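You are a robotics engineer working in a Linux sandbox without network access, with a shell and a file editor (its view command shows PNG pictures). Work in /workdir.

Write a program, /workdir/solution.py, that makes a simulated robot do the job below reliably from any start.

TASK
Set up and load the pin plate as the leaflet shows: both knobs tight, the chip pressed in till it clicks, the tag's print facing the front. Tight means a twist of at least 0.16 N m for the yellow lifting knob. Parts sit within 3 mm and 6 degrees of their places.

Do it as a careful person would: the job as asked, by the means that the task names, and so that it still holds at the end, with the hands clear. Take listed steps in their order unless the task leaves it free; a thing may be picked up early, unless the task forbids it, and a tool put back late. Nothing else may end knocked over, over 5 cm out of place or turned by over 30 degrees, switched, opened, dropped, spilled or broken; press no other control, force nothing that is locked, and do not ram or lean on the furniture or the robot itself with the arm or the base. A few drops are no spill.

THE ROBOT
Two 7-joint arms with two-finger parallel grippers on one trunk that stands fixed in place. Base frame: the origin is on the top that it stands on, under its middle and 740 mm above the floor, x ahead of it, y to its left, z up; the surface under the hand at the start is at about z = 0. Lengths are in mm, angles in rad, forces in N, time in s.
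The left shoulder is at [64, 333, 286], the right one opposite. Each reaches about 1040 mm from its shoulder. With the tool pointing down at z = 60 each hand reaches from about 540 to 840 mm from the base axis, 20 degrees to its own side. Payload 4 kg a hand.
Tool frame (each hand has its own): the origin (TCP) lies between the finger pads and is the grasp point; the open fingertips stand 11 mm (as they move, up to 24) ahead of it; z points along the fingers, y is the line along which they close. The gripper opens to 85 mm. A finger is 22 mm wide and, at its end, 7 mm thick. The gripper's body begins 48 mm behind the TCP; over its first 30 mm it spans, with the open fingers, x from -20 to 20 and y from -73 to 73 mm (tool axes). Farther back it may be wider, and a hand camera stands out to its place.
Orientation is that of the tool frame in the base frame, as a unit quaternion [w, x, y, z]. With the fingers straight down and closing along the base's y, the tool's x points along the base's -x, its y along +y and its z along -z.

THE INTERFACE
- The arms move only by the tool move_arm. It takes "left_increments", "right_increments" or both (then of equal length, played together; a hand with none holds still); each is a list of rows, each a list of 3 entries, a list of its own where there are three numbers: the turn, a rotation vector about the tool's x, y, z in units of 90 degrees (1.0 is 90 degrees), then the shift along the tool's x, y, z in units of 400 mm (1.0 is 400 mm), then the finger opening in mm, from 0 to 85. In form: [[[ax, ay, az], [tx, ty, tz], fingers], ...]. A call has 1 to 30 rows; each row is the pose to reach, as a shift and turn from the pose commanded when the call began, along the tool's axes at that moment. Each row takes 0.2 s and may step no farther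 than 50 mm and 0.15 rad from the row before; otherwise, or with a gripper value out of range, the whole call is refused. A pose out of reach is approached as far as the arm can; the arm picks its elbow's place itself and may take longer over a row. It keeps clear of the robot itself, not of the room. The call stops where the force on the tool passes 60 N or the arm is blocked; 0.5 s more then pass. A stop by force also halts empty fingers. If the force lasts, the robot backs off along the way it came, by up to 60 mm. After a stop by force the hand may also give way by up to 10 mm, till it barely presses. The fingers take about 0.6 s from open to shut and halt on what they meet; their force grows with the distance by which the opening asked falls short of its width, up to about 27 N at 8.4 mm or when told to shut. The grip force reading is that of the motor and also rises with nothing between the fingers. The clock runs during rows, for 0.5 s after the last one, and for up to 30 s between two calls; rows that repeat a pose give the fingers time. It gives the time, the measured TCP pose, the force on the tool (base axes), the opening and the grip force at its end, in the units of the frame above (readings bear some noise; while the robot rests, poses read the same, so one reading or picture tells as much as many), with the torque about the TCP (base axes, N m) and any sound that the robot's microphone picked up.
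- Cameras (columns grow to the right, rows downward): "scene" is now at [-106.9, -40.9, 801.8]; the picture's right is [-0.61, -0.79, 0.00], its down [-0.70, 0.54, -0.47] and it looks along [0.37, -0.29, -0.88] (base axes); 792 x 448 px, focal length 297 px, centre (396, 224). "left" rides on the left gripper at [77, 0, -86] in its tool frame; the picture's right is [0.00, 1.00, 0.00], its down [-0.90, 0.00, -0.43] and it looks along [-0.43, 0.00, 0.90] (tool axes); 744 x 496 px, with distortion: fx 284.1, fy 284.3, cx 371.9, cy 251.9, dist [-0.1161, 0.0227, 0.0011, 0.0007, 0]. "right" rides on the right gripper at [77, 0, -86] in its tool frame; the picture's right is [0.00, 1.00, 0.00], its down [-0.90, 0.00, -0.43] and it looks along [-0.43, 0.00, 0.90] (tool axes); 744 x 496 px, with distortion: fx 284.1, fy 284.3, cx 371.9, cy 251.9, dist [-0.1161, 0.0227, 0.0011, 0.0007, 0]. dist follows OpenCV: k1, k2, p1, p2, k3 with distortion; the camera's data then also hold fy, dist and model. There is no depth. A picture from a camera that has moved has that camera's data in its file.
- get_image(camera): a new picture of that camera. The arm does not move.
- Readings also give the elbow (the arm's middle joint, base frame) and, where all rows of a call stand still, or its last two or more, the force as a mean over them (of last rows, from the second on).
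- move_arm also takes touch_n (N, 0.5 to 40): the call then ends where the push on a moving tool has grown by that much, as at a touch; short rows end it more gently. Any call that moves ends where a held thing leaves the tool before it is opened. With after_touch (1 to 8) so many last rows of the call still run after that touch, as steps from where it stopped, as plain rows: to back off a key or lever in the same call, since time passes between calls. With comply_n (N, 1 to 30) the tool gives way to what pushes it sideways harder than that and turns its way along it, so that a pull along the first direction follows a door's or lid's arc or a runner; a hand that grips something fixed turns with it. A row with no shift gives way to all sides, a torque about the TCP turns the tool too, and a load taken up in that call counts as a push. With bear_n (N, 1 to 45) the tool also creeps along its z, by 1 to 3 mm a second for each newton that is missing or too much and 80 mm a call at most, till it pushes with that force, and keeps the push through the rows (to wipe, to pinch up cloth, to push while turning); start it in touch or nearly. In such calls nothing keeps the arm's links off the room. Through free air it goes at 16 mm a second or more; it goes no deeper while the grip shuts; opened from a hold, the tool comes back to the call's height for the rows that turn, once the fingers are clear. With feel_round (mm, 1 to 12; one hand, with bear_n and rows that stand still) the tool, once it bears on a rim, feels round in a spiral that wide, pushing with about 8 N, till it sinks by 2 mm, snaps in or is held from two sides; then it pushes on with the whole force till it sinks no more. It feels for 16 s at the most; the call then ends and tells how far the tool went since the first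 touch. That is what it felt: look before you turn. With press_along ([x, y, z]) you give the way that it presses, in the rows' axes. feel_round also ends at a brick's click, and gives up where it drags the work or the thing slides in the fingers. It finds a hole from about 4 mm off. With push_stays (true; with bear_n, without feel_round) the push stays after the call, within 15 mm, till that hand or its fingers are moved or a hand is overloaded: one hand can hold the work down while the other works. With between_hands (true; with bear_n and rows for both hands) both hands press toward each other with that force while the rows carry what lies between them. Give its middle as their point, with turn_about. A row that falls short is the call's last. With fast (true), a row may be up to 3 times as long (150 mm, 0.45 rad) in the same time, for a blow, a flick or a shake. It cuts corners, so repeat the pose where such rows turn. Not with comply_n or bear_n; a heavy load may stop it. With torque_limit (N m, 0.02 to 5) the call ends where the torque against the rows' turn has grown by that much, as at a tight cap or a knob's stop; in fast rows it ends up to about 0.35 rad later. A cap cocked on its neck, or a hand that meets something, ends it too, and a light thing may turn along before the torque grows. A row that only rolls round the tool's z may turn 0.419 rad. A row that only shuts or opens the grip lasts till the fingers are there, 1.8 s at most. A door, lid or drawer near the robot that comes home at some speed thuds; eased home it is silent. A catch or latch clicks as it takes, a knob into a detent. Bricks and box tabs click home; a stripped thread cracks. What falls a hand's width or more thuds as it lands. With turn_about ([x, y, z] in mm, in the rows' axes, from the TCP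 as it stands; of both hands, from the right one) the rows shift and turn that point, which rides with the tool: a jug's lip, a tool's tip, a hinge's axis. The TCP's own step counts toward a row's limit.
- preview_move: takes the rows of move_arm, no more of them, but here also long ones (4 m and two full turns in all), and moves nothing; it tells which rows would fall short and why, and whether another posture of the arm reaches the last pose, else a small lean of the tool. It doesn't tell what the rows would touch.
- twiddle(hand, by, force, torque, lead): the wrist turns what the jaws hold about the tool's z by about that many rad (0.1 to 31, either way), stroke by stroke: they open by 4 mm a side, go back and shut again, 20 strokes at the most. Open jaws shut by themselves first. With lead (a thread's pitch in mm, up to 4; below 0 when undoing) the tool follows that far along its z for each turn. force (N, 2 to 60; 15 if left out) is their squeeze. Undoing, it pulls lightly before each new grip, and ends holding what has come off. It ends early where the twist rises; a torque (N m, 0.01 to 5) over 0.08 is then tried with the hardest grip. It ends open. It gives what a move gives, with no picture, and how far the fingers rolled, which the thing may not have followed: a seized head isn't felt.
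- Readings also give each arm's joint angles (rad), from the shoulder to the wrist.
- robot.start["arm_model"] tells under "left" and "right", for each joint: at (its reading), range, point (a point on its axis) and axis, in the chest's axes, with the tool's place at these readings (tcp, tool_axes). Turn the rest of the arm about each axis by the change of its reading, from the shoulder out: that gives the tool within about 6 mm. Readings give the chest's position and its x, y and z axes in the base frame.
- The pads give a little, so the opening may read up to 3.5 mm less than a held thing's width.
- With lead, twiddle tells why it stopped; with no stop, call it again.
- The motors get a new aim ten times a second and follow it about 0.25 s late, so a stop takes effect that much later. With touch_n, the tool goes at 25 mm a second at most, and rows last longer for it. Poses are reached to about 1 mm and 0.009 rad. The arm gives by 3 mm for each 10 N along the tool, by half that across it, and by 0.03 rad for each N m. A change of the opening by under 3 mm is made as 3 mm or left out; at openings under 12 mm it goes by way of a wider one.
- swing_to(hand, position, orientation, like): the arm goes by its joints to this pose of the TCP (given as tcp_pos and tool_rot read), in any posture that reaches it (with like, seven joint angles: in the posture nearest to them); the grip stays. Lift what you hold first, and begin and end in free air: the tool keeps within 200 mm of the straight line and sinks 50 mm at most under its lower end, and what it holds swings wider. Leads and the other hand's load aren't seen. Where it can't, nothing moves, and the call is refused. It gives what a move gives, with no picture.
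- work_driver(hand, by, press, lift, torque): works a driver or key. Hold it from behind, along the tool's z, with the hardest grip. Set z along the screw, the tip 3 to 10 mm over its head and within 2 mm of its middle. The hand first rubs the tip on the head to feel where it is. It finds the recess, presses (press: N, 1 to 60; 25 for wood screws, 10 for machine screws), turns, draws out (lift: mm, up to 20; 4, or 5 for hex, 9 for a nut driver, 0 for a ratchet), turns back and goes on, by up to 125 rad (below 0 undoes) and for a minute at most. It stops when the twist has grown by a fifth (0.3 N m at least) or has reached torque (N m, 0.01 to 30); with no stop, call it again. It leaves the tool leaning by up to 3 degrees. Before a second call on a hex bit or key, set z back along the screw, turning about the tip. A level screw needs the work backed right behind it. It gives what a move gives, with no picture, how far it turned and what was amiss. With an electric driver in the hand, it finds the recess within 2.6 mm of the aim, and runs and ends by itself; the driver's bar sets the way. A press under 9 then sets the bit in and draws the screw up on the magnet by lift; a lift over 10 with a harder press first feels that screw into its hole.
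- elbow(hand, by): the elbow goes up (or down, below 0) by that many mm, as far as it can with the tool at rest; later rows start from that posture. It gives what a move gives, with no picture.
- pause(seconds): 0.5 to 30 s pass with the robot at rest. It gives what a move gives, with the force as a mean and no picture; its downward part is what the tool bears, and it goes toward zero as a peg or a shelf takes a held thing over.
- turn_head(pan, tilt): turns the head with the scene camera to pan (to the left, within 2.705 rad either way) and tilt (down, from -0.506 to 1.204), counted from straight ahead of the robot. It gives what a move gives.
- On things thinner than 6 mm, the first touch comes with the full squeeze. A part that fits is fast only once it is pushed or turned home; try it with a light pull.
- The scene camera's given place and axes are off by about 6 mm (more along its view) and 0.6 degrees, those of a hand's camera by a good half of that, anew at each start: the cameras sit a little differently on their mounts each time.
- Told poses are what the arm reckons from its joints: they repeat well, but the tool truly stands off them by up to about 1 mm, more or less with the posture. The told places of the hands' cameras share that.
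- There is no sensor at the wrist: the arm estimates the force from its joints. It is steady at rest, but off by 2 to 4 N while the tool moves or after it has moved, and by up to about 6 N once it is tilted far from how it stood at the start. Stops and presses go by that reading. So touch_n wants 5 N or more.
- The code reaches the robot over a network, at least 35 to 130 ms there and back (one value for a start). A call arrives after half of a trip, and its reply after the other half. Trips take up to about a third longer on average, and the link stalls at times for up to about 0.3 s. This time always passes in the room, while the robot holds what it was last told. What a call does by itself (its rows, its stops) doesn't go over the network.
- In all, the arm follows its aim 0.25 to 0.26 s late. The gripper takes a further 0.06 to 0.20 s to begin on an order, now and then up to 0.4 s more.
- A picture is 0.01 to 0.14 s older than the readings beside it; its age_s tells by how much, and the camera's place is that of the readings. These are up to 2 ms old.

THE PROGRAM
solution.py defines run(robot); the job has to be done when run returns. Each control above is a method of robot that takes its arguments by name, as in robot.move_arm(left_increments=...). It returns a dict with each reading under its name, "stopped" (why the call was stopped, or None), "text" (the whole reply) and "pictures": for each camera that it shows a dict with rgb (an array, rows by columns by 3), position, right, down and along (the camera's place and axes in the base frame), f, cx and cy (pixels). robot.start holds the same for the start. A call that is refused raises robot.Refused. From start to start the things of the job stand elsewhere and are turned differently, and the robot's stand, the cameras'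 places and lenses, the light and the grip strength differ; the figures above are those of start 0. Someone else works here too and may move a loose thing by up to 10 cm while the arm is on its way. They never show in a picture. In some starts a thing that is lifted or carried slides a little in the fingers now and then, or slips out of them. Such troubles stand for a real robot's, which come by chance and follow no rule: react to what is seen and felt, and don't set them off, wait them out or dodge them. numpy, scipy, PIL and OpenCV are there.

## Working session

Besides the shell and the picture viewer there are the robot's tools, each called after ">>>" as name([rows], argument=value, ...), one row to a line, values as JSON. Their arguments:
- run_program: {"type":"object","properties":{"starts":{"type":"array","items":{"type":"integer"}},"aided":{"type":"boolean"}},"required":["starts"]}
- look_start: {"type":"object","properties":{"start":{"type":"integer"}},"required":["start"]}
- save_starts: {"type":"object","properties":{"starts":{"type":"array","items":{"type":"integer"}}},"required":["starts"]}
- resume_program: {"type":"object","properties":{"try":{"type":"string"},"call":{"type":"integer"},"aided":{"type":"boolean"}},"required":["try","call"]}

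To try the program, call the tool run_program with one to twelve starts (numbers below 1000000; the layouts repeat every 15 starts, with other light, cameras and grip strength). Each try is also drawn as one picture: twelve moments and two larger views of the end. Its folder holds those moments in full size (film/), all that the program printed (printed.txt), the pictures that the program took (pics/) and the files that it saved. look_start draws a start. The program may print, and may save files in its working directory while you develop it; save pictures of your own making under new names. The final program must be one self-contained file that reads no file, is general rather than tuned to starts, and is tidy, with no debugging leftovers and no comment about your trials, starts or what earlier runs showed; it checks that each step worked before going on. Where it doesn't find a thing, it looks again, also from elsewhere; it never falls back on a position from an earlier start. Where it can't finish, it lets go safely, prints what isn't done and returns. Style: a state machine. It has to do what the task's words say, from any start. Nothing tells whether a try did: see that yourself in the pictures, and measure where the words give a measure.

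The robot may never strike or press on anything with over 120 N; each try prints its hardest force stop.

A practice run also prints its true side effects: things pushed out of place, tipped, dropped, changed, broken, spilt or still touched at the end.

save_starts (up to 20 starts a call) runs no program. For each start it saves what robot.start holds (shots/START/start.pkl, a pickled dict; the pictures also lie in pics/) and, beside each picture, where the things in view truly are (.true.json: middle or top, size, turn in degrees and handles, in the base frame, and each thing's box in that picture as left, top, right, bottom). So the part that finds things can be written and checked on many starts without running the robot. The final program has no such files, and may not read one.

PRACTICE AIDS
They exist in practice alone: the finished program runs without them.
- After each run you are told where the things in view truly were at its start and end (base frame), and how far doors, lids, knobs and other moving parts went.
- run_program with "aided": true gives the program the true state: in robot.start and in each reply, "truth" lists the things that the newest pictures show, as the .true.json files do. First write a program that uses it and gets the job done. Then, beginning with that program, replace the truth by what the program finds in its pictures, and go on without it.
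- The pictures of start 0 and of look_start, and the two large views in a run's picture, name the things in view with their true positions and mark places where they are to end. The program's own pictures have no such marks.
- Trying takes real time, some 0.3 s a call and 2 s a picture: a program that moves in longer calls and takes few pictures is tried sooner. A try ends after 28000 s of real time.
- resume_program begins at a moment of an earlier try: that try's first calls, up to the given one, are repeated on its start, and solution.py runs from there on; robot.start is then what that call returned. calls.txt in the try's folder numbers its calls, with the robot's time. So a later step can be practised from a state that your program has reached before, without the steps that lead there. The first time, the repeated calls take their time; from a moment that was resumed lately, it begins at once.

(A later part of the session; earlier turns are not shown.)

```bash
cd /workdir && ls dev src runs | head -120 && wc -l src/*.py && cat dev/build.sh dev/ev.sh dev/rlib.py dev/y2.py dev/inj.py dev/trace.py
```

```text
dev:
ba.pkl
base.py
build.sh
cal.pkl
cam.py
e1.py
e2.py
e3.py
e4.py
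e5.py
ev.sh
fake.py
inj.py
kin0.py
lg.sh
lib.py
mont.py
rlib.py
sh.py
slib.py
slide.py
sol_026.py
swings.pkl
t1.py
t10.py
t11.py
t12.py
t13.py
t2.py
t20.py
t21.py
t22.py
t23.py
t24.py
t25.py
t26.py
t27.py
t28.py
t29.py
t3.py
t30.py
t31.py
t32.py
t33.py
t34.py
t35.py
t4.py
t40.py
t41.py
t42.py
t43.py
t44.py
t45.py
t46.py
t47.py
t48.py
t49.py
t5.py
t50.py
t6.py
t7.py
t8.py
t9.py
trace.py
truth.pkl
tw.py
v1.py
v2.py
v3.py
v4.py
verify.py
x1.py
x2.py
x3.py
x4.py
x5.py
x6.py
x7.py
xlib.py
y1.py
y2.py

runs:
002_start0
003_start0
004_start0
005_start3
006_start2
007_start15
007_start16
007_start17
007_start18
007_start19
007_start20
007_start21
007_start22
008_start23
008_start24
008_start25
008_start26
008_start27
008_start28
008_start29
009_start0
010_start0
011_start15
011_start4
011_start6
012_start4
013_start4
014_start15
015_start15
016_start30
016_start32
016_start38
017_start30
017_start32
017_start38
018_start30
   74 src/00_head.py
  204 src/05_job.py
  150 src/10_arm.py
  124 src/20_plan.py
   55 src/25_grasp.py
  163 src/30_hand.py
   88 src/40_view.py
  101 src/42_plate.py
  244 src/44_parts.py
   65 src/46_bench.py
  347 src/50_cell.py
  403 src/60_job.py
 2018 total
#!/bin/sh
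# usage: dev/build.sh [extra files...]  -> solution.py
cd /workdir && cat src/*.py "$@" > solution.py && python3 -m py_compile solution.py && rm -rf __pycache__ && wc -l solution.py
#!/bin/sh
# usage: dev/ev.sh RUN  -> events of each start of a run
for d in /workdir/runs/$1_start*; do echo "== $d"; grep -E "^(DROP|PRINT|  TRUE|DRAG${2:+|$2})" $d/log.txt | grep -v -e "Not done" -e leaflet -e "soft jaw" -e "data chip.*tilt 180.*found" | uniq | cut -c1-${W:-165}; done
exec(open('/workdir/dev/lib.py').read())
import re
BYNAME={k.name:k for k in KINDS}
NAMES={'nest pin':PIN,'green order tag':TAG,'blue data chip':CHIP,'yellow lifting knob':KNOB,'brass billet':BRASS,'aluminium billet':ALUMINIUM}
def surveys(run):
    """per survey: picture numbers, last call number"""
    out=[];on=False
    for l in open('/workdir/runs/%s/log.txt'%run):
        if l.startswith('SURVEY'): out.append([[],0]);on=True
        elif l[0]!=' ' : on=False
        elif on:
            m=re.match(r'\s+(\d+) t\d+ picture (\d+)',l)
            if m: out[-1][0].append(int(m[2]));out[-1][1]=int(m[1])
    return out
def load_job(run,call):
    """the job as of the last choose before that call"""
    st=pickle.load(open('/workdir/shots/0/start.pkl','rb'))
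    J=Job(types.SimpleNamespace(start=st));c=J.cell
    fs=sorted(glob.glob('/workdir/runs/%s/state*.pkl'%run));prev=[f for f in fs if int(f[-8:-4])<call]
    s=pickle.load(open(prev[-1] if prev else fs[0],'rb'))
    c.plate=Plate(*s['plate']);c.mounts=s['mounts'];c.bench=Bench.__new__(Bench);c.bench.__dict__.update(s['bench'])
    if prev:
        c.parts=[Part(BYNAME[k],f,m) for k,f,m in s['parts']];G=leaflet_goals(c.plate)
        for k,f,done,i in s['goals']:
            g=min(G,key=lambda g:norm(g.place.foot-f));g.done=done;g.part=None if i is None else c.parts[i];J.goals.append(g)
    def setq(h,q):
        p,a=h.arm.forward(q);c.readings[h.side+'_joint angles']=q;c.readings[h.side+'_tcp_pos']=p[7]
    for h in c.hands.values(): setq(h,c.parking[h.side]);h.swing=(lambda q,h=h:setq(h,q));h.grip=lambda o:0
    return J
def load_views(run,ids,c):
    V=[];T={}
    for i in ids:
        s,p,h,t=pickle.load(open('/workdir/runs/%s/p%03d.pkl'%(run,i),'rb'))
        V.append(c.anchor(View(p,h,c.mounts[s])))
        t=t or [];t=t['things'] if isinstance(t,dict) else t
        for o in t:
            if o['name'] in NAMES: T[(o['name'],*o['centre'])]=o
    return V,list(T.values())
def crop(v,p,r,size):
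    u=v.project(p);d=norm(p-v.origin);s=r*v.focal[0]/d
    M=np.float32([[2*s/size,0,u[0]-s],[0,2*s/size,u[1]-s]])
    return cv2.warpAffine(v.rgb,M,(size,size),flags=cv2.INTER_CUBIC|cv2.WARP_INVERSE_MAP)

# development only: lays parts into awkward places and lets the job rescue them
RATES = dict.fromkeys(KINDS, 0)
MOST_SETBACKS = 10
def spots(rng, c):
    while True:
        kind = rng.choice(WHAT)
        where = rng.choice(WHERE)
        local = {'gap': vec(rng.uniform(-30, 80), rng.choice([-1, 1]) * rng.uniform(170, 218)),
                 'side': vec(rng.choice([-1, 1]) * rng.uniform(101, 112), rng.uniform(-160, 160)),
                 'edge': vec(rng.uniform(85, 110), rng.uniform(-160, 160))}[where]
        yaw = rng.uniform(0, 2 * np.pi) if where != 'side' else np.pi / 2 + rng.normal(0, 0.15)
        yield kind, c.plate.at(local, 0), yaw
WHAT, WHERE, ROUNDS = [PIN], ['gap', 'gap', 'side'], 3
def run(robot):
    INJ['rng'] = rng = np.random.default_rng(int(np.asarray(robot.start['pictures']['scene']['rgb'], np.int64).sum()))
    J = Job(robot); c = J.cell; J.survey(); res = []
    S = spots(rng, c)
    for n in range(ROUNDS):
        for kind, xy, yaw in itertools.islice(S, 30):
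            goal = Goal(0, centred(kind, xy + (32 + kind.radius) * UP, about(2, yaw) @ about(1, np.pi / 2)), 32)
            c.holds = {}
            t = c.plan([p for p in J.loose() if p.kind is kind and p.upright][:3], goal)
            if t and t.cost < 6: break
        else: break
        J.move = t
        try:
            J.fetch(); J.lift(); J.carry(); h = t.place.hand
            h.move(t.place.pos); h.grip(t.grasp.width + 1.5 * 2); h.grip(t.opening); J._rise(h, t.place); J.held = False
        except Setback as e: log('PRINT setup failed', e)
        c.parts.remove(t.part)
        log('DROP', n, kind.name, 'at', xy, 'local', c.plate.local(xy), 'yaw %.0f' % np.degrees(yaw))
        J.focus, J.station, J.fruitless, J.setbacks, J.drags = xy, None, 1, 0, 0
        state = J.recover
        while state:
            if state == J.choose and not J._missing(kind) and all(p.upright and not p.leaning for p in J.loose() if p.kind is kind): break
            try: state = state()
            except Setback as e:
                print(state.__name__, e); J.setbacks += 1; J.fruitless += 1; state = J.recover if J.setbacks < 4 else None
        res.append((kind.name, bool(state), J.setbacks, J.drags))
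        if not state: break
    _print(res)


# ======== development only: drops parts on purpose to practise the recovery
MOST_SETBACKS, MOST_MOVES = 40, 120
RATES = {PIN: 0.22, TAG: 0.5, CHIP: 0.4, KNOB: 0.35, BRASS: 0.25, ALUMINIUM: 0.25}
TIMES, MODES, FIRST, COUNT_FIRST = 1, ['lift', 'swing', 'swing', 'descent'], None, 0
INJ = dict(rng=None, mode=None, tried=[], n=0)
def print(*a, **k):
    if 'file' in k: _print(*a, **k)
    else: log('PRINT', *a)
def let_slip(hand, vel=np.zeros(3)):
    w = hand.opening; pos, axes = hand.aim
    poses = [(pos + vel * k, axes) for k in range(1, 6)]
    rows = hand.rows(poses)
    for r in rows[2:]: r[2] = min(w + 5, 85)
    hand.call('move_arm', **{hand.side + '_increments': rows}); hand.aim = poses[-1]
    hand.grip(0); INJ['mode'] = None; INJ['n'] += 1
    log('DROP', INJ['n'], INJ['what'], 'at', hand.pos)
    if norm(vel): hand.move(pos)
_lift = Job.lift
def lift(self):
    t, rng = self.move, INJ['rng']; hand = t.pick.hand
    INJ['mode'] = None
    if t.goal.step and INJ['tried'].count(id(t.goal)) < TIMES:
        INJ['tried'].append(id(t.goal))
        if rng.uniform() < RATES[t.part.kind]:
            INJ['mode'] = rng.choice(MODES); INJ['what'] = (t.part.kind.name, str(INJ['mode']))
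    if INJ['mode'] == 'lift':
        log('LIFT'); pos = hand.aim[0]
        hand.move(pos + 16 * UP, step=6); hand.move(pos + rng.uniform(16, t.pick.rise) * UP); let_slip(hand)
        hand.move(pos + t.pick.rise * UP); self._check_grip()
    return _lift(self)
Job.lift = lift
_swing = Hand.swing
def swing(self, q, splits=4):
    if INJ['mode'] == 'swing' and self.asked == 0:
        INJ['mode'] = None; a = self.joints; u = INJ['rng'].uniform(0.1, 0.85)
        _swing(self, a + u * (q - a))
        way = self.arm.forward(a + (u + 0.05) * (q - a))[0][7] - self.pos
        let_slip(self, unit(way * (1, 1, 0)) * INJ['rng'].uniform(5, 16))
    _swing(self, q, splits)
Hand.swing = swing
_touch = Hand.touch
def touch(self, pos, axes=None, force=8.0):
    if INJ['mode'] == 'descent' and self.asked == 0:
        self.move(self.aim[0] + INJ['rng'].uniform(0, 0.6) * (pos - self.aim[0])); let_slip(self)
    return _touch(self, pos, axes, force)
Hand.touch = touch
SEEN_TRUTH = {}
_picture = Cell.picture
def picture(self, hand):
    v = _picture(self, hand)
    t = TRUTH[0] or []; t = t['things'] if isinstance(t, dict) else t
    for o in t: SEEN_TRUTH[(o['name'], *o['centre'])] = o
    return v
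Cell.picture = picture
_survey = Job.survey
def survey(self):
    SEEN_TRUTH.clear()
    try: return _survey(self)
    finally:
        for o in SEEN_TRUTH.values():
            if o['centre'][1] > 190: continue
            near = min(self.cell.parts, key=lambda p: norm(p.middle - o['centre']), default=None)
            d = norm(near.middle - o['centre']) if near else 99
            if d > 4 or o['tilt'] > 3:
                log('  TRUE', o['name'], o['centre'], 'tilt', o['tilt'], 'yaw', o['yaw'], 'MISSED' if d > 4 else 'found', '%.1f' % d, near and near.axis)
Job.survey = survey
def run(robot):
    INJ['rng'] = np.random.default_rng(int(np.asarray(robot.start['pictures']['scene']['rgb'], np.int64).sum()))
    J = Job(robot)
    if FIRST:
        _goals = leaflet_goals
        def goals(plate):
            G = _goals(plate); F = [g for g in G if g.place.kind in FIRST]
            for i in INJ['rng'].permutation(len(F))[:COUNT_FIRST]: F[i].step = 0.5
            return G
        globals()['leaflet_goals'] = goals
        _choose = Job.choose
        def choose(self):
            return _choose(self) if self.checked_step == 0.5 else self.leave
        Job.choose = choose
    J.run()
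    _print('drops', INJ['n'], 'setbacks', J.setbacks, 'done', ''.join(str(int(g.done)) for g in J.goals))


# ======== development tracing (not part of the final program)
import pickle, time, types
np.set_printoptions(precision=2, suppress=True, linewidth=250)
LOG = open('log.txt', 'a')
COUNT = [0]
def log(*a):
    print(*a, file=LOG, flush=True)
_print = print
def print(*a, **k):
    _print(*a, **k)
    if 'file' not in k: log('PRINT', *a)
def lean_of(ax): return np.degrees(np.arcsin(ax[2,0])),np.degrees(np.arctan2(ax[0,1],-ax[1,1]))
def show(t):
    return '%s %s%s->%s%s %s c%.1f open%.0f pick(l%.0f h%.0f) place(l%.0f h%.0f) foot%s'%(t.part.kind.name,t.part.middle.round(1),'' if t.part.upright else 'L' if abs(t.part.axis[2])<.5 else 'U',t.goal.place.middle.round(1),'' if t.goal.step else ' RELAY'+('' if t.goal.place.upright else ' lying'),t.pick.hand.side,t.cost,t.opening,*lean_of(t.pick.axes),*lean_of(t.place.axes),t.grasp.part.foot)
TRUTH = [None]
def truth_near(p, d=45):
    t = TRUTH[0] or []; t = t['things'] if isinstance(t, dict) else t
    return [(o['name'], o['centre'], o['tilt'], o['yaw']) for o in t if norm(np.array(o['centre']) - p) < d and 'plate' not in o['name'] and 'rack' not in o['name']]
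_call = Hand.call
def call(self, control, **a):
    r = _call(self, control, **a); COUNT[0] += 1
    if 'truth' in r: TRUTH[0] = r['truth']
    opts = {k: v for k, v in a.items() if k in ('touch_n', 'bear_n', 'feel_round', 'torque_limit')}
    rows = a.get(self.side + '_increments')
    extra = [l for l in r['text'].split('\n') if l and not l.startswith(('stopped', 'left_', 'right_', 'chest', 'head', 'clock', 'truth', 'left joints', 'right joints'))]
    if control == 'get_image':
        p = r['pictures'][self.side]
        log('    %d t%.0f picture %d' % (COUNT[0], self.readings['clock'], len(PICS)), self.side, 'truth', truth_near(self.pos - 20 * UP, 90) if len(truth_near(self.pos - 20 * UP, 90)) < 3 else '...')
        PICS.append(1)
        pickle.dump((self.side, p, types.SimpleNamespace(pos=self.pos, axes=self.axes, opening=self.opening, side=self.side), r.get('truth')), open('p%03d.pkl' % (len(PICS) - 1), 'wb'))
    else:
        log('    %d t%.0f' % (COUNT[0], r['clock']), control[:5], self.side[0], len(rows) if rows else '', opts or '', 'pos', self.pos, 'F', self.force, 'T', np.array(self._read('ft_torque')), 'op', self.opening, 'gf', self._read('gripper_force'), 'q', self.joints if control == 'swing_to' or opts else '', r['stopped'] or '', ' | '.join(extra)[:300])
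    return r
PICS = []
Hand.call = call
def traced(name):
    f = getattr(Job, name)
    def g(self):
        t0 = time.process_time()
        log(name.upper() + (' ' + show(self.move) if name == 'fetch' else ''))
        try:
            return f(self)
        finally:
            if name == 'survey':
                log('  plate', self.cell.plate, self.cell.mounts, self.cell.bench and self.cell.bench.leaflet)
                log('  parts', [(p.kind.name[:3], p.middle.round().astype(int).tolist(), round(p.axis[2])) for p in self.cell.parts])
                log('  done', [int(g.done) for g in self.goals], 'cpu %.1f' % (time.process_time() - t0))
            if name == 'choose':
                c = self.cell
                pickle.dump(dict(plate=(c.plate.origin, c.plate.yaw), mounts=c.mounts, bench=c.bench.__dict__, parts=[(p.kind.name, p.foot, p.frame) for p in c.parts],
                    goals=[(g.place.kind.name, g.place.foot, g.done, c.parts.index(g.part) if g.part else None) for g in self.goals]), open('state%04d.pkl' % COUNT[0], 'wb'))
    g.__name__ = name
    setattr(Job, name, g)
for _n in 'survey choose fetch lift carry seat thread release drag press tighten recover leave'.split():
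    if hasattr(Job, _n): traced(_n)
_bias = Cell.bias
def bias(self, hand, point):
    b = _bias(self, hand, point); log('  bias', b, 'at', point); return b
Cell.bias = bias
_sp = Job._sight_part
def sight_part(self, views, reach):
    was = self.move.part.middle
    try:
        return _sp(self, views, reach)
    finally:
        p = self.move.part
        log('  sighted', p.middle, 'moved', p.middle - was, 'score %.2f' % fit_resting(p, views[-1:], self.cell.plate, 1)[1], truth_near(was, 20))
Job._sight_part = sight_part
_sg = Job._sighting
def sighting(self, goal, views):
    r = _sg(self, goal, views)
    if len(views) == 1 or r[1] > 0.2: log('  sighting', goal.place.kind.name, goal.place.middle, 'score %.2f' % r[1], r[0].middle - goal.place.middle, truth_near(goal.place.middle, 20) if len(views) == 1 else '')
    return r
Job._sighting = sighting
_can = Hand.can_roll
def can_roll(self, angle):
    COUNT[0] += 1
    r = _can(self, angle); log('    %d preview' % COUNT[0], angle, r); return r
Hand.can_roll = can_roll
BYNAME = {k.name: k for k in KINDS}
def restore(robot, run_name, call, state=None):
    st = pickle.load(open('/workdir/shots/0/start.pkl', 'rb'))
    r = robot.pause(seconds=0.5); COUNT[0] = call + 1
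    st.update(r)
    try: robot.start = st
    except Exception: robot.start.update(st)
    J = Job(robot); c = J.cell
    s = pickle.load(open('/workdir/runs/%s/state%04d.pkl' % (run_name, state or call), 'rb'))
    c.plate = Plate(*s['plate']); c.mounts = s['mounts']; c.bench = Bench.__new__(Bench); c.bench.__dict__.update(s['bench'])
    c.parts = [Part(BYNAME[k], f, m) for k, f, m in s['parts']]
    G = leaflet_goals(c.plate)
    for k, f, done, i in s['goals']:
        g = min(G, key=lambda g: norm(g.place.foot - f)); g.done = done; g.part = None if i is None else c.parts[i]; J.goals.append(g)
    return J
def steps(J, state, until):
    while state and not until(state):
        try: state = state()
        except Setback as e:
            print(state.__name__, e); J.setbacks += 1; state = J.recover if J.setbacks < 3 else None
    return state
```

```bash
cd /workdir && cat src/00_head.py src/05_job.py src/10_arm.py src/20_plan.py
```

```text
"""Sets up and loads the pin plate as the leaflet shows.

Order of work: twelve pins; tag, chip and both knobs; four billets.
Units are mm, rad, N and s, in the base frame unless a name says otherwise.
"""
import copy
import itertools
from contextlib import contextmanager
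from dataclasses import dataclass, field
from functools import cached_property

import cv2
import numpy as np
from scipy.ndimage import gaussian_filter, label, map_coordinates, maximum_filter
from scipy.optimize import least_squares
from scipy.spatial.transform import Rotation

SIDES = ("right", "left")
UP = np.array([0.0, 0.0, 1.0])


class Setback(Exception):
    """A step did not work out; the state machine looks again and retries."""


# ---------------------------------------------------------------- geometry

def vec(*values):
    return np.array(values, float)


def norm(v):
    return np.linalg.norm(v, axis=-1)


def unit(v):
    return v / np.maximum(norm(v), 1e-9)[..., None]


def wrap(angle):
    return (angle + np.pi) % (2 * np.pi) - np.pi


def turn(rotvec):
    return Rotation.from_rotvec(rotvec).as_matrix()


def turn_of(matrix):
    return Rotation.from_matrix(matrix).as_rotvec()


def about(axis, angle):
    """Rotation matrices about the y (1) or z (2) axis, for an array of angles."""
    angle = np.asarray(angle, float)
    i, j = (axis + 1) % 3, (axis + 2) % 3
    m = np.zeros(angle.shape + (3, 3))
    m[..., axis, axis] = 1
    m[..., i, i] = m[..., j, j] = np.cos(angle)
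    m[..., j, i] = np.sin(angle)
    m[..., i, j] = -np.sin(angle)
    return m


def level(angle):
    """The level unit vector with this compass angle."""
    return np.stack([np.cos(angle), np.sin(angle), np.zeros_like(angle)], -1)


def tool_axes(heading, lean):
    """A tool with level jaws. Its camera stands out toward `heading`, and its
    fingers point that way by `lean` from straight down."""
    return about(2, heading) @ about(1, -np.asarray(lean)) @ np.diag([1.0, -1.0, -1.0])


# ------------------------------------------------- the job, from the leaflet

@dataclass(frozen=True)
class Kind:
    """A kind of part. Its profile lists (height, radius) from foot to head; the tag's radius
    is half its thickness. The fingers take it between the two heights of `body`."""
    name: str
    profile: tuple
    body: tuple

    @property
    def radius(self):
        return max(radius for _, radius in self.profile)

    @property
    def length(self):
        return self.profile[-1][0]


PIN = Kind("pin", ((0, 4.0), (12, 4.0), (12, 6.0), (36, 6.0), (42, 3.0)), (12, 36))
TAG = Kind("tag", ((0, 1.5), (48, 1.5)), (0, 48))
CHIP = Kind("chip", ((0, 12.0), (20, 12.0)), (0, 20))
KNOB = Kind("knob", ((0, 8.0), (8, 8.0), (8, 14.6), (30, 14.6)), (8, 30))
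BRASS = Kind("brass billet", ((0, 16.0), (60, 16.0)), (0, 60))
ALUMINIUM = Kind("aluminium billet", ((0, 22.0), (60, 22.0)), (0, 60))
BILLETS = (BRASS, ALUMINIUM)
KINDS = (*BILLETS, KNOB, CHIP, TAG, PIN)

PIN_SHANK = 12.0
TAG_WIDTH = 50.0

WORK_AREA = vec(-150, -960), vec(430, 200)

# The plate's frame has its origin under the plate's middle and x toward the word FRONT.
PLATE_HALF, PLATE_TOP = vec(95, 160), 20.0
RACK_HALF, RACK_TOP = vec(75, 34), 16.0
RACKS = (vec(30, -260), vec(30, 260))
RACK_HOLES = [rack + vec(x, y) for rack in RACKS for x in (-16, 20, 56) for y in (-18, 18)]
RACK_SLOT, RACK_SLOT_FLOOR = vec(-30, -260), 3.0
HOLE_RADIUS = 4.2
STUDS, STUD_TOP = (vec(0, -130), vec(0, 130)), 28.0
POCKET, POCKET_FLOOR = vec(66, 128), 12.5
SLOT, SLOT_FLOOR = vec(-68, -122), 7.0
NESTS = ((vec(-46, 52), BRASS), (vec(-46, -52), ALUMINIUM), (vec(46, 52), ALUMINIUM), (vec(46, -52), BRASS))


def nest_holes(middle, billet):
    """The three holes whose pins hold this kind of billet."""
    first = np.pi if billet is BRASS else 0.0
    reach = billet.radius + PIN.radius + 0.7
    return [middle + reach * level(first + k * 2 * np.pi / 3)[:2] for k in range(3)]


PLATE_HOLES = np.array([(*hole, PLATE_TOP) for middle, _ in NESTS for kind in BILLETS for hole in nest_holes(middle, kind)])


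@dataclass
class Plate:
    """Where the plate is, with the racks that are bolted down beside it."""
    origin: np.ndarray
    yaw: float

    def at(self, local, z):
        local = np.asarray(local, float)
        flat = local @ about(2, self.yaw)[:2, :2].T
        return self.origin + np.concatenate([flat, np.broadcast_to(z, local.shape[:-1])[..., None]], -1)

    def local(self, point):
        return (np.asarray(point)[..., :2] - self.origin[:2]) @ about(2, self.yaw)[:2, :2]

    def floor(self, point):
        """The height of whatever fixed surface is under a point."""
        local = self.local(point)
        z = np.where((np.abs(local) < PLATE_HALF).all(-1), PLATE_TOP, 0.0)
        for rack in RACKS:
            z = np.where((np.abs(local - rack) < RACK_HALF).all(-1), RACK_TOP, z)
        return z + self.origin[2]


@dataclass(eq=False)
class Part:
    """A part: the middle of its foot, and its axes. Its z runs from foot to head; a tag's x is out of its print."""
    kind: Kind
    foot: np.ndarray
    frame: np.ndarray = field(default_factory=lambda: np.eye(3))

    @property
    def axis(self):
        return self.frame[:, 2]

    @property
    def middle(self):
        return self.foot + self.axis * self.kind.length / 2

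    @property
    def head(self):
        return self.foot + self.axis * self.kind.length

    @property
    def upright(self):
        return self.axis[2] > 0.9

    @property
    def on_end(self):
        return abs(self.axis[2]) > 0.9

    @property
    def lying(self):
        return abs(self.frame[2, 0]) > 0.7 if self.kind is TAG else not self.on_end

    @property
    def tilt(self):
        """How far it is from standing or lying squarely."""
        return np.arccos(min(np.abs(self.frame[2]).max(), 1))

    @property
    def leaning(self):
        return self.tilt > 0.06

    @property
    def span(self):
        """The heights of its lowest and its highest point."""
        x, y, z = np.abs(self.frame[2])
        across = x * TAG.radius + y * TAG_WIDTH / 2 if self.kind is TAG else np.hypot(x, y) * self.kind.radius
        return self.middle[2] + vec(-1, 1) * (across + z * self.kind.length / 2)

    def put(self, place):
        self.foot, self.frame = place.foot, place.frame

    def moved(self, shift, spin=np.zeros(3)):
        """The part shifted, and turned about its middle."""
        return centred(self.kind, self.middle + shift, turn(spin) @ self.frame)

    def contains(self, points, margin=0.0):
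        x, y, z = np.moveaxis((points - self.foot) @ self.frame, -1, 0)
        radius = np.interp(z, *zip(*self.kind.profile)) + margin
        within = (np.abs(x) < radius) & (np.abs(y) < TAG_WIDTH / 2 + margin) if self.kind is TAG else np.hypot(x, y) < radius
        return within & (z > -margin) & (z < self.kind.length + margin)

    def balls(self):
        """Balls (x, y, z, radius) that cover it."""
        kind = self.kind
        across, radius = ((-20, -10, 0, 10, 20), 7.0) if kind is TAG else ((0,), 1.15 * kind.radius)
        heights = np.linspace(0.55 * radius, kind.length - 0.55 * radius, int(kind.length / radius) + 1)
        return np.array([(*(self.foot + self.frame @ vec(0, y, z)), radius) for y in across for z in heights])

    def block(self, obstacles):
        kind = self.kind
        if kind is TAG:
            obstacles.box(self.middle, (2, TAG_WIDTH / 2, kind.length / 2), self.frame)
        elif self.on_end and not self.leaning:
            obstacles.post(self.middle, kind.radius, self.middle[2] + kind.length / 2)
        else:
            obstacles.box(self.middle, (kind.radius, kind.radius, kind.length / 2), self.frame)


def centred(kind, middle, frame):
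    return Part(kind, middle - frame[:, 2] * kind.length / 2, frame)


@dataclass(eq=False)
class Goal:
    """A place for a part. The fingertips stay above `ground` there. A part that has yet to be
    pressed or screwed home stands `proud` of its place. Step 0 is only a halt on the way."""
    step: int
    place: Part
    ground: float
    proud: float = 0.0
    part: Part = None
    done: bool = False

    @property
    def entry(self):
        return self.place.moved(self.proud * UP)

    @property
    def depth(self):
        return self.ground - self.place.span[0]

    @property
    def screwed(self):
        return self.place.kind is KNOB and self.step > 0


def standing(kind, plate, local, z):
    return Part(kind, plate.at(local, z), about(2, plate.yaw))


def leaflet_goals(plate):
    top, pin_foot = plate.origin[2] + PLATE_TOP, PLATE_TOP - PIN_SHANK
    goals = [Goal(1, standing(PIN, plate, hole, pin_foot), top) for nest in NESTS for hole in nest_holes(*nest)]
    goals += [Goal(2, standing(TAG, plate, SLOT, SLOT_FLOOR), top)]
    goals += [Goal(2, standing(CHIP, plate, POCKET, POCKET_FLOOR), top, 6.0)]
    goals += [Goal(2, standing(KNOB, plate, stud, PLATE_TOP), top + 8, STUD_TOP - PLATE_TOP) for stud in STUDS]
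    goals += [Goal(3, standing(kind, plate, middle, PLATE_TOP), top - PIN_SHANK + PIN.length) for middle, kind in NESTS]
    return goals


def rack_places(plate):
    top = plate.origin[2] + RACK_TOP
    places = [Goal(0, standing(PIN, plate, hole, RACK_TOP - PIN_SHANK), top) for hole in RACK_HOLES]
    return places + [Goal(0, standing(TAG, plate, RACK_SLOT, RACK_SLOT_FLOOR), top)]


# -------------------------------------------------------------- kinematics

class Arm:
    """Forward and inverse kinematics of one arm, for arrays of postures."""

    AXES = (2, 1, 2, 1, 2, 1, 2)
    FLANGE = np.diag([-1.0, -1.0, 1.0])

    def __init__(self, start, side):
        model = start["arm_model"][side]
        points = np.array(model["point"] + [model["tcp"]], float)
        axes = unit(np.array(model["axis"], float))
        for i, angle in enumerate(model["at"]):
            back = turn(-axes[i] * angle)
            points[i + 1:] = (points[i + 1:] - points[i]) @ back.T + points[i]
            axes[i + 1:] = axes[i + 1:] @ back.T
        points += start["chest position"]
        self.sign = np.round(axes[:, 1] + axes[:, 2])
        self.limits = np.array(model["range"], float)
        self.root = points[0]
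        self.links = np.diff(points, axis=0)
        self.shoulder = vec(*points[0, :2], points[1, 2])
        self.upper, self.fore, self.hand = np.diff(points[[1, 3, 5, 7], 2])

    def forward(self, q):
        """The seven joints' places and the TCP (..., 8, 3), and the tool's axes."""
        angles = np.asarray(q) * self.sign
        frame = np.eye(3)
        points = [np.broadcast_to(self.root, angles.shape[:-1] + (3,))]
        for i, axis in enumerate(self.AXES):
            frame = frame @ about(axis, angles[..., i])
            points.append(points[-1] + frame @ self.links[i])
        return np.stack(points, -2), frame @ self.FLANGE

    @staticmethod
    def _zyz(m, flip):
        return (np.arctan2(flip * m[..., 1, 2], flip * m[..., 0, 2]),
                flip * np.arccos(np.clip(m[..., 2, 2], -1, 1)),
                np.arctan2(flip * m[..., 2, 1], -flip * m[..., 2, 0]))

    def inverse(self, pos, axes, style):
        """Postures for tool poses, and whether each reaches its pose. A style
        is (swivel of the elbow, sign of joint 2, sign of joint 6)."""
        swivel, shoulder_flip, wrist_flip = np.moveaxis(np.asarray(style), -1, 0)
        wrist = pos - self.hand * axes[..., 2]
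        aim = wrist
        for _ in range(3):
            ahead, span = unit(aim - self.shoulder), norm(aim - self.shoulder)
            cosine = (span ** 2 - self.upper ** 2 - self.fore ** 2) / (2 * self.upper * self.fore)
            bend = np.arccos(np.clip(cosine, -1, 1))
            rise = np.arctan2(self.fore * np.sin(bend), self.upper + self.fore * np.cos(bend))
            across = unit(np.cross(UP, ahead))
            over = np.cross(ahead, across)
            c, s = np.cos(swivel)[..., None], np.sin(swivel)[..., None]
            y = c * across - s * over
            z = np.cos(rise)[..., None] * ahead + np.sin(rise)[..., None] * (c * over + s * across)
            upper = np.stack([np.cross(y, z), y, z], -1)
            rest = np.swapaxes(upper @ about(1, bend), -1, -2) @ axes @ self.FLANGE
            q = np.stack(self._zyz(upper, shoulder_flip) + (bend,) + self._zyz(rest, wrist_flip), -1)
            q = q * self.sign
            miss = pos - self.forward(q)[0][..., 7, :]
            aim = aim + miss
        return q, norm(miss) < 2.0

    def rolled(self, q, angle):
        """Postures with the tool rolled about its own z."""
        return q + np.eye(7)[6] * self.sign[6] * angle

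    def slack(self, q):
        """How far each joint is from its nearer end."""
        return np.minimum(q - self.limits[:, 0], self.limits[:, 1] - q)

    def balls(self, q):
        """Balls that cover the moving links: (..., n, 3) middles, and their radii."""
        p = self.forward(q)[0]
        spans = ((1, 3, (0.3, 0.45, 0.6, 0.75, 0.9, 1.0), 56), (3, 5, (0.2, 0.4, 0.6, 0.8, 1.0), 50),
                 (5, 6, (0.25, 0.5, 0.75), 42))
        middles = [p[..., a, :] * (1 - t) + p[..., b, :] * t for a, b, ts, _ in spans for t in ts]
        return np.stack(middles, -2), np.array([r for _, _, ts, r in spans for _ in ts], float)


def fingertip(opening):
    """How far the fingertips stand ahead of the TCP at an opening."""
    link = 57.0
    return 24.0 - link + np.sqrt(link ** 2 - max(opening / 2 - 6.0, 0.0) ** 2)


def hand_balls(opening):
    """Balls (x, y, z, radius) that cover the gripper and its cameras, in the tool frame."""
    tip, half = fingertip(opening), opening / 2
    knee = vec(53 + 0.12 * opening, -68 - 0.28 * opening)
    balls = []
    for s in (-1, 1):
        balls += [(x, s * (half + 3.5), tip - back, 3.9) for x in (-7.7, 7.7) for back in (3.3, 12, 21, 30)]
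        balls += [(0, s * (half + 8), tip - back, 6.5) for back in (12, 23, 34)]
        for x in (-9, 9):
            balls += [(x, s * (half + out), tip - 46, 10) for out in (8, 22)] + [(x, s * (half / 2 + 10), tip / 2 - 52, 11)]
            for t in (0.5, 1.0):
                y, z = vec(half + 24, tip - 50) * (1 - t) + knee * t
                balls.append((x, s * y, z, 12))
        balls += [(0, s * 12, -68, 20), (0, s * 22, -92, 23), (83, s * 8, -103, 22), (62, s * 26, -160, 25)]
    balls += [(0, 0, z, 39) for z in (-132, -165)] + [(55, 0, -120, 14), (-41, 0, -92, 16), (-41, 0, -114, 16)]
    return np.array(balls, float)


def carry(balls, pos, axes):
    """The middles of tool-frame balls at tool poses: (..., n, 3)."""
    return pos[..., None, :] + balls[:, :3] @ np.swapaxes(axes, -1, -2)


class Obstacles:
    """Upright cylinders, boxes and capsules that the arm has to stay out of."""

    def __init__(self):
        self.posts, self.boxes, self.capsules = [], [], []

    def post(self, place, radius, top):
        self.posts.append((place[0], place[1], radius, top))

    def box(self, middle, half, axes):
        self.boxes.append((np.asarray(middle, float), np.asarray(half, float), axes))

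    def capsule(self, a, b, radius):
        self.capsules.append((np.asarray(a, float), np.asarray(b, float), radius))

    def gap(self, middles, radii):
        """The least distance from each set of balls (..., n, 3) to anything."""
        gap = np.full(middles.shape[:-1], 1e3)
        if self.posts:
            posts = np.array(self.posts)
            low = middles[..., 2] - radii < posts[:, 3].max() + 30
            p = middles[low][:, None, :]
            out = np.hypot(p[..., 0] - posts[:, 0], p[..., 1] - posts[:, 1]) - posts[:, 2]
            over = p[..., 2] - posts[:, 3]
            d = np.hypot(np.maximum(out, 0), np.maximum(over, 0)) + np.minimum(np.maximum(out, over), 0)
            gap[low] = np.minimum(gap[low], d.min(-1))
        for middle, half, axes in self.boxes:
            out = np.abs((middles - middle) @ axes) - half
            gap = np.minimum(gap, norm(np.maximum(out, 0)) + np.minimum(out.max(-1), 0))
        for a, b, radius in self.capsules:
            gap = np.minimum(gap, segment_gap(middles, a, b) - radius)
        return (gap - radii).min(-1)


def segment_gap(points, a, b):
    """Distance from points to the segment a-b."""
    t = np.clip(((points - a) * (b - a)).sum(-1) / np.maximum(((b - a) ** 2).sum(-1), 1e-9), 0, 1)
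    return norm(points - a - t[..., None] * (b - a))


# ---------------------------------------------------------------- planning

# The robot keeps its hands this far from each arm's column, and reckons with a bulge at the back of the wrist.
COLUMN_RADIUS = 61.0
LINK_RADIUS = 60.0
WRIST_BULGE = np.array([(-47.0, 0, -145, 20)])
# Close to the right arm's base there is work that needs the elbow fully bent.
LEAST_SLACK = vec(0.04, 0.04, 0.04, 0.0, 0.04, 0.04, 0.04)
# A load is carried low and over the bench: the TCP stays between these corners.
CARRY_SPACE = vec(-110, -860, 0), vec(385, 170, 210)
STYLES = np.array([(swivel, s2, s6) for swivel in np.radians([-50, -32, -16, 0, 16, 32, 50])
                   for s2 in (1, -1) for s6 in (1, -1)])


class Planner:
    """Chooses postures and clear joint paths for one arm, in a given state of the room."""

    def __init__(self, arm, columns, fixtures, things, travel_height):
        self.arm, self.columns, self.fixtures, self.things, self.travel_height = arm, columns, fixtures, things, travel_height
        self.random = np.random.default_rng(0)

    def hand_gap(self, pos, axes, balls):
        balls = np.r_[balls, WRIST_BULGE]
        middles = carry(balls, pos, axes)
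        return np.minimum(self.things.gap(middles, balls[:, 3]), self.columns.gap(middles, balls[:, 3]))

    def fits(self, pos, axes, balls):
        """Whether the hand touches nothing at these poses."""
        return (self.hand_gap(pos, axes, balls) > 0.5) & (self.fixtures.gap(carry(balls, pos, axes), balls[:, 3]) > 0.3)

    def solid(self, points):
        return np.min([each.gap(points[..., None, :], 0.0) for each in (self.columns, self.fixtures, self.things)], 0) < 0

    def link_gap(self, q):
        middles, radii = self.arm.balls(q)
        joints, axes = self.arm.forward(q)
        gap = np.minimum(self.things.gap(middles, radii), self.fixtures.gap(middles, radii))
        gap = np.minimum(gap, self.columns.gap(middles[..., 7:, :], radii[7:]))
        rough = np.array([(0, 0, -20, 45), (0, 45, -75, 30), (0, -45, -75, 30), (83, 0, -103, 26), (62, 0, -160, 45)])
        own = segment_gap(carry(rough, joints[..., 7, :], axes), joints[..., 1:2, :], joints[..., 3:4, :])
        return np.minimum(gap, (own - rough[:, 3] - LINK_RADIUS).min(-1))

    def postures(self, pos, axes, balls, rise=0.0, roll=0.0):
        """Ways to hold the tool at any of the poses given, to `roll` it there, and to lift it straight
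        up by `rise`. Gives each way's cost, the index of its pose, and its posture at the top."""
        heights = np.linspace(0, rise, 3 if rise else 1)
        gaps = [self.hand_gap(pos + h * UP, axes, balls) for h in np.linspace(0, rise, 6 if rise else 1)]
        gaps += [self.hand_gap(pos, axes @ about(2, angle), balls) - 5 for angle in np.linspace(0, roll, 13 if roll else 0)]
        gap = np.min(gaps, 0)
        free = (gap > 0.5) & self.fits(pos, axes, balls)
        pose, style = (grid.ravel() for grid in np.meshgrid(np.flatnonzero(free), np.arange(len(STYLES))))
        cost = 0.12 * np.maximum(12 - gap[pose], 0) + 0.5 * np.abs(STYLES[style, 0]) + 0.2 * (STYLES[style, 2] < 0)
        q = below = np.zeros((0, 7))
        for h in heights:
            if not len(pose):
                return cost, pose, q[:0]
            q, good = self.arm.inverse(pos[pose] + h * UP, axes[pose], STYLES[style])
            slack = np.minimum(self.arm.slack(q), self.arm.slack(self.arm.rolled(q, roll)))
            good &= (slack > LEAST_SLACK).all(-1) & (q[:, 3] > 0.25) & (np.abs(q[:, 2]) < 1.9) & (np.abs(q[:, 5]) > 0.12)
            if h:
                good &= np.abs(q - below).max(-1) < 0.7
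            pose, style, cost, q, slack = pose[good], style[good], cost[good], q[good], slack[good]
            links = self.link_gap(q)
            strain = (np.interp(slack, (0, 0.05, 0.3), (4, 0.75, 0)).sum(-1) + 3 * np.maximum(0.45 - np.abs(q[:, 5]), 0)
                      + 2 * np.maximum(0.7 - q[:, 3], 0) + 0.03 * np.maximum(30 - links, 0))
            good = links > 3
            pose, style, cost, q = pose[good], style[good], (cost + strain / len(heights))[good], q[good]
            below = q
        return cost, pose, q

    def _room(self, q, balls, loaded):
        joints, axes = self.arm.forward(q)
        pos = joints[..., 7, :]
        height = (carry(balls, pos, axes)[..., 2] - balls[:, 3]).min(-1)
        inside = np.minimum(pos - CARRY_SPACE[0], CARRY_SPACE[1] - pos).min(-1) + (0 if loaded else 1e3)
        return np.stack([self.hand_gap(pos, axes, balls), self.link_gap(q), height - self.travel_height + 12, inside + 12], -1)

    def path(self, start, goal, balls, loaded):
        """Postures to pass through, so that each straight joint move between them is clear, or None.
        Branches of clear moves grow from both ends till two of them meet."""
        ends = self._room(np.array([start, goal]), balls, loaded)

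        def clear(a, b):
            q = np.linspace(a, b, int(np.abs(b - a).max() / 0.06) + 3)
            need = np.full((len(q), 4), 12.0)
            for end, room in zip((start, goal), ends):
                need = np.minimum(need, room - 2 + 25 * np.abs(q - end).max(-1)[:, None])
            return (self._room(q, balls, loaded) >= need).all()

        if clear(start, goal):
            return [goal]
        low, high = self.arm.limits[:, 0] + 0.1, self.arm.limits[:, 1] - 0.1
        trees, ways = ([[start]], [[goal]]), []
        for attempt in range(3000):
            own, other = trees[attempt % 2], trees[1 - attempt % 2]
            stray = self.random.normal(0, min(0.15 + attempt / 200, 0.9), 7) * vec(1, 0.7, 0.7, 0.9, 0.8, 0.8, 0.6)
            aim = np.clip(start + self.random.uniform(-0.1, 1.1) * (goal - start) + stray, low, high)
            branch = min(own, key=lambda branch: norm(branch[-1] - aim))
            via = branch[-1] + (aim - branch[-1]) * self.random.uniform(0.3, 1)
            if self._room(via[None], balls, loaded).min() < 16 or not clear(branch[-1], via):
                continue
            own.append(branch + [via])
            facing = min(other, key=lambda branch: norm(branch[-1] - via))
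            if clear(via, facing[-1]):
                way = own[-1] + facing[::-1]
                ways.append(shortened(way if own is trees[0] else way[::-1], clear))
            if ways and len(ways) + attempt / 100 > 6:
                return min(ways, key=lambda way: (norm(np.diff(way, axis=0)) + 0.3).sum())[1:]
        return None


def shortened(way, clear):
    """A list of postures without those that a clear move can skip."""
    if len(way) < 3:
        return way
    farthest = next((i for i in range(len(way) - 1, 1, -1) if clear(way[0], way[i])), 1)
    return way[:1] + shortened(way[farthest:], clear)


def travel_cost(a, b):
    change = np.abs(a - b)
    return 0.35 * change.max(-1) + 0.08 * change.sum(-1)
```

```bash
cd /workdir && cat src/25_grasp.py src/30_hand.py
```

```text
# ------------------------------------------------------------------ grasps

PAD_HALF_WIDTH, PAD_LENGTH = 11.0, 37.0
HEADINGS = np.radians(np.arange(0, 360, 15))


@dataclass
class Grasp:
    """A part as it sits in the jaws (in the tool frame), the width that they take
    it by, and how far that is from the firmest hold."""
    part: Part
    width: float
    shy: float = 0.0

    def poses(self, part):
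        """The tool poses, with level jaws and from above, that hold it where `part` is."""
        by_ends = abs(self.part.axis[1]) > 0.5
        spins = np.zeros(1) if part.kind is TAG else vec(0, np.pi) if by_ends or not part.on_end or part.leaning else HEADINGS
        axes = part.frame @ about(2, spins) @ self.part.frame.T
        axes = axes[(np.abs(axes[:, 2, 1]) < 0.3) & (axes[:, 2, 2] < -0.45)]
        return part.foot - axes @ self.part.foot, axes


def make_grasps(kind, frame, stands, cramped):
    """The firmest hold that has a part's axes at `frame` in the tool frame, some shallower ones and, if room is
    `cramped`, some off its middle. In each of the `stands` (part, ground) the fingertips stay above the ground."""
    width = vec(2 * kind.radius, TAG_WIDTH if kind is TAG else 2 * kind.radius, kind.length)[np.abs(frame[1]).argmax()]
    tip = fingertip(width)
    # A tag that lies flat offers only its thin edges, so the fingertips go right down for it.
    flat = kind is TAG and any(part.lying for part, _ in stands)

    def firmness(feet):
        line = feet[:, None, :] + np.arange(kind.body[0], kind.body[1] + 0.5)[:, None] * frame[:, 2]
        inside = np.minimum(PAD_HALF_WIDTH - np.abs(line[..., 0]), PAD_LENGTH / 2 - np.abs(line[..., 2] - tip + PAD_LENGTH / 2))
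        hold = np.clip(inside + 0.5 + 2.5 * flat, 0, 3.5).sum(-1) + 0.1 * np.maximum(inside, 0).sum(-1)
        return (hold + 0.01 * line[..., 2].mean(-1)) * (line[..., 2].min(-1) >= -25)

    attitudes = [Grasp(Part(kind, np.zeros(3), frame), width).poses(part)[1] for part, _ in stands]
    if not all(len(axes) for axes in attitudes):
        return []
    feet = np.stack(np.meshgrid(np.arange(-60, 60.5), -frame[1, 2] * kind.length / 2, np.arange(-40, 85.5)), -1).reshape(-1, 3)
    for (part, ground), axes in zip(stands, attitudes):
        corners = vec((-PAD_HALF_WIDTH, 0, tip), (PAD_HALF_WIDTH, 0, tip)) - feet[:, None, :]
        feet = feet[(corners @ axes[0, 2]).min(-1) + part.foot[2] >= ground + (2.9 if part.on_end else 0.1 if flat else 1.2)]
    if not len(feet):
        return []
    firmest = feet[firmness(feet).argmax()]
    grasps = []
    for aside, shy in itertools.product((0, -6, 6, -12, 12) if cramped else (0,), (0, 5, 10)):
        foot = feet[norm(feet - firmest - vec(aside, 0, shy)).argmin()]
        if firmness(foot[None])[0] >= 12 + 3 * shy and not any(norm(foot - other.part.foot) < 3 for other in grasps):
            grasps.append(Grasp(Part(kind, foot, frame), width, norm(foot - firmest)))
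    return grasps


# ------------------------------------------------------------------ motion

class Hand:
    """One arm of the robot, moved by absolute tool poses."""

    def __init__(self, robot, readings, side):
        self.robot, self.readings, self.side = robot, readings, side
        self.arm = Arm(robot.start, side)
        self.asked = min(self.opening, 85.0)
        self.aim = self.pos, self.axes
        self.heard = ""

    def _read(self, name):
        return self.readings[f"{self.side}_{name}"]

    @property
    def pos(self):
        return np.array(self._read("tcp_pos"), float)

    @property
    def axes(self):
        return Rotation.from_quat(np.roll(self._read("tool_rot"), -1)).as_matrix()

    @property
    def joints(self):
        return np.array(self._read("joint angles"), float)

    @property
    def force(self):
        return np.array(self._read("contact_force"), float)

    @property
    def opening(self):
        return float(self._read("opening"))

    @property
    def twist(self):
        """The torque against turning clockwise, seen from above."""
        return float(self._read("ft_torque")[2])

    def call(self, control, **arguments):
        try:
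            reply = getattr(self.robot, control)(**arguments)
        except self.robot.Refused as refusal:
            raise Setback(f"{control} was refused: {refusal}") from refusal
        self.readings.update(reply)
        self.heard += str(reply.get("heard", ""))
        return reply

    def rows(self, poses):
        pos, axes = self.aim
        return [[(turn_of(axes.T @ a) / (np.pi / 2)).tolist(), (axes.T @ (p - pos) / 400).tolist(), self.asked]
                for p, a in poses]

    def follow(self, poses, **options):
        """Passes through tool poses, one row each. Rows count from the pose last
        commanded, so `aim` has to keep step with that."""
        start = self.aim[0]
        reply = self.call("move_arm", **{f"{self.side}_increments": self.rows(poses)}, **options)
        self.aim = poses[-1]
        if "row's line" in (reply["stopped"] or ""):
            way = unit(poses[-1][0] - start)
            self.aim = start + way * (way @ (self.pos - start)), poses[-1][1]
        elif reply["stopped"] or "bear_n" in options or "out of reach" in reply["text"]:
            self.aim = self.pos, self.axes
        return reply

    def line(self, pos=None, axes=None, step=30.0):
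        """Poses on a straight way from the present aim; what is left out stays as it is."""
        start, frame = self.aim
        shift = np.zeros(3) if pos is None else pos - start
        spin = np.zeros(3) if axes is None else turn_of(axes @ frame.T)
        count = int(min(max(norm(shift) / step, norm(spin) / 0.12) + 1, 28))
        return [(start + share * shift, turn(share * spin) @ frame) for share in np.arange(1, count + 1) / count]

    def move(self, pos=None, axes=None, step=30.0):
        self._expect_no_stop(self.follow(self.line(pos, axes, step)))

    def touch(self, pos, axes=None, force=8.0):
        """Goes gently toward a pose. True if it met something on the way."""
        reply = self.follow(self.line(pos, axes, 4.0), touch_n=force)
        if "row's line" in (reply["stopped"] or ""):
            return True
        self._expect_no_stop(reply)
        return False

    def bear_down(self, force, rows, **options):
        """Presses straight down for some rows. Gives why the call stopped, if it did."""
        down = (self.aim[1].T @ -UP).tolist()
        return self.follow([self.aim] * rows, bear_n=force, press_along=down, **options)["stopped"]

    def push(self, most):
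        """Presses straight down by small steps, giving way to the side, till something
        snaps or the force passes `most`. Then it eases off where it stands."""
        for _ in range(20):
            if "snap" in self.heard or self.force[2] > most:
                break
            self.move(self.aim[0] + 0.25 * self.force * (1, 1, 0) - 2 * UP)
        self.move(self.pos)

    def follows(self, *shifts):
        """How far the last of these shifts truly moves the hand. It then goes back the way it came."""
        start = self.pos
        for shift in shifts:
            before = self.pos
            self.move(start + shift, step=2)
        moved = norm(self.pos - before)
        self.move(start + shifts[0], step=2)
        self.move(start, step=2)
        return moved

    def rolling(self, angle, sink=0.0):
        """Poses that roll an upright tool clockwise as seen from above, and lower it by `sink`."""
        pos, axes = self.aim
        shares = np.linspace(0, 1, int(abs(angle) / 0.4) + 2)[1:]
        return [(pos - share * sink * UP, axes @ about(2, share * angle)) for share in shares]

    def roll(self, angle, sink=0.0):
        self._expect_no_stop(self.follow(self.rolling(angle, sink)))

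    def can_roll(self, angle):
        reply = self.robot.preview_move(**{f"{self.side}_increments": self.rows(self.rolling(angle))})
        return "every row is in reach" in reply["text"]

    def grip(self, opening):
        self.asked = float(np.clip(opening, 0, 85))
        self.follow([self.aim] * 2)

    def _expect_no_stop(self, reply):
        if reply["stopped"] or "out of reach" in reply["text"]:
            raise Setback(f"the {self.side} arm fell short: {reply['stopped'] or 'out of reach'}")

    def swing(self, q, splits=4):
        """Goes straight to a posture; in halves where the robot refuses the whole, or
        where the tool would swing so wide or so low that it would choose a way of its own."""
        way = self.arm.forward(np.linspace(self.joints, q, 21))[0][:, 7]
        wide = segment_gap(way, way[0], way[-1]).max() > 110 or way[:, 2].min() < way[[0, -1], 2].min() - 25
        if (wide and splits) or not self._swung(q):
            if not splits:
                raise Setback(f"the {self.side} arm may not swing there")
            self.swing((self.joints + q) / 2, splits - 1)
            self.swing(q, splits - 1)

    def _swung(self, q):
        joints, axes = self.arm.forward(q)
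        try:
            reply = self.call("swing_to", hand=self.side, position=joints[7].tolist(), like=q.tolist(),
                              orientation=np.roll(Rotation.from_matrix(axes).as_quat(), 1).tolist())
        except Setback:
            return False
        miss = np.inf if reply["stopped"] else norm(self.pos - joints[7])
        self.aim = (joints[7], axes) if miss < 3 else (self.pos, self.axes)
        if miss > 15:
            raise Setback(f"the {self.side} arm did not arrive: {reply['stopped']}")
        return True

    def capsules(self, q):
        """The arm in a posture, as an obstacle for the other one."""
        p, axes = self.arm.forward(q)
        camera = p[7] + axes @ vec(70, 0, -130)
        return [(p[1], p[3], 70), (p[3], p[5], LINK_RADIUS), (p[5], p[6], 65), (p[6], p[7], 90), (camera, camera, 65)]
```

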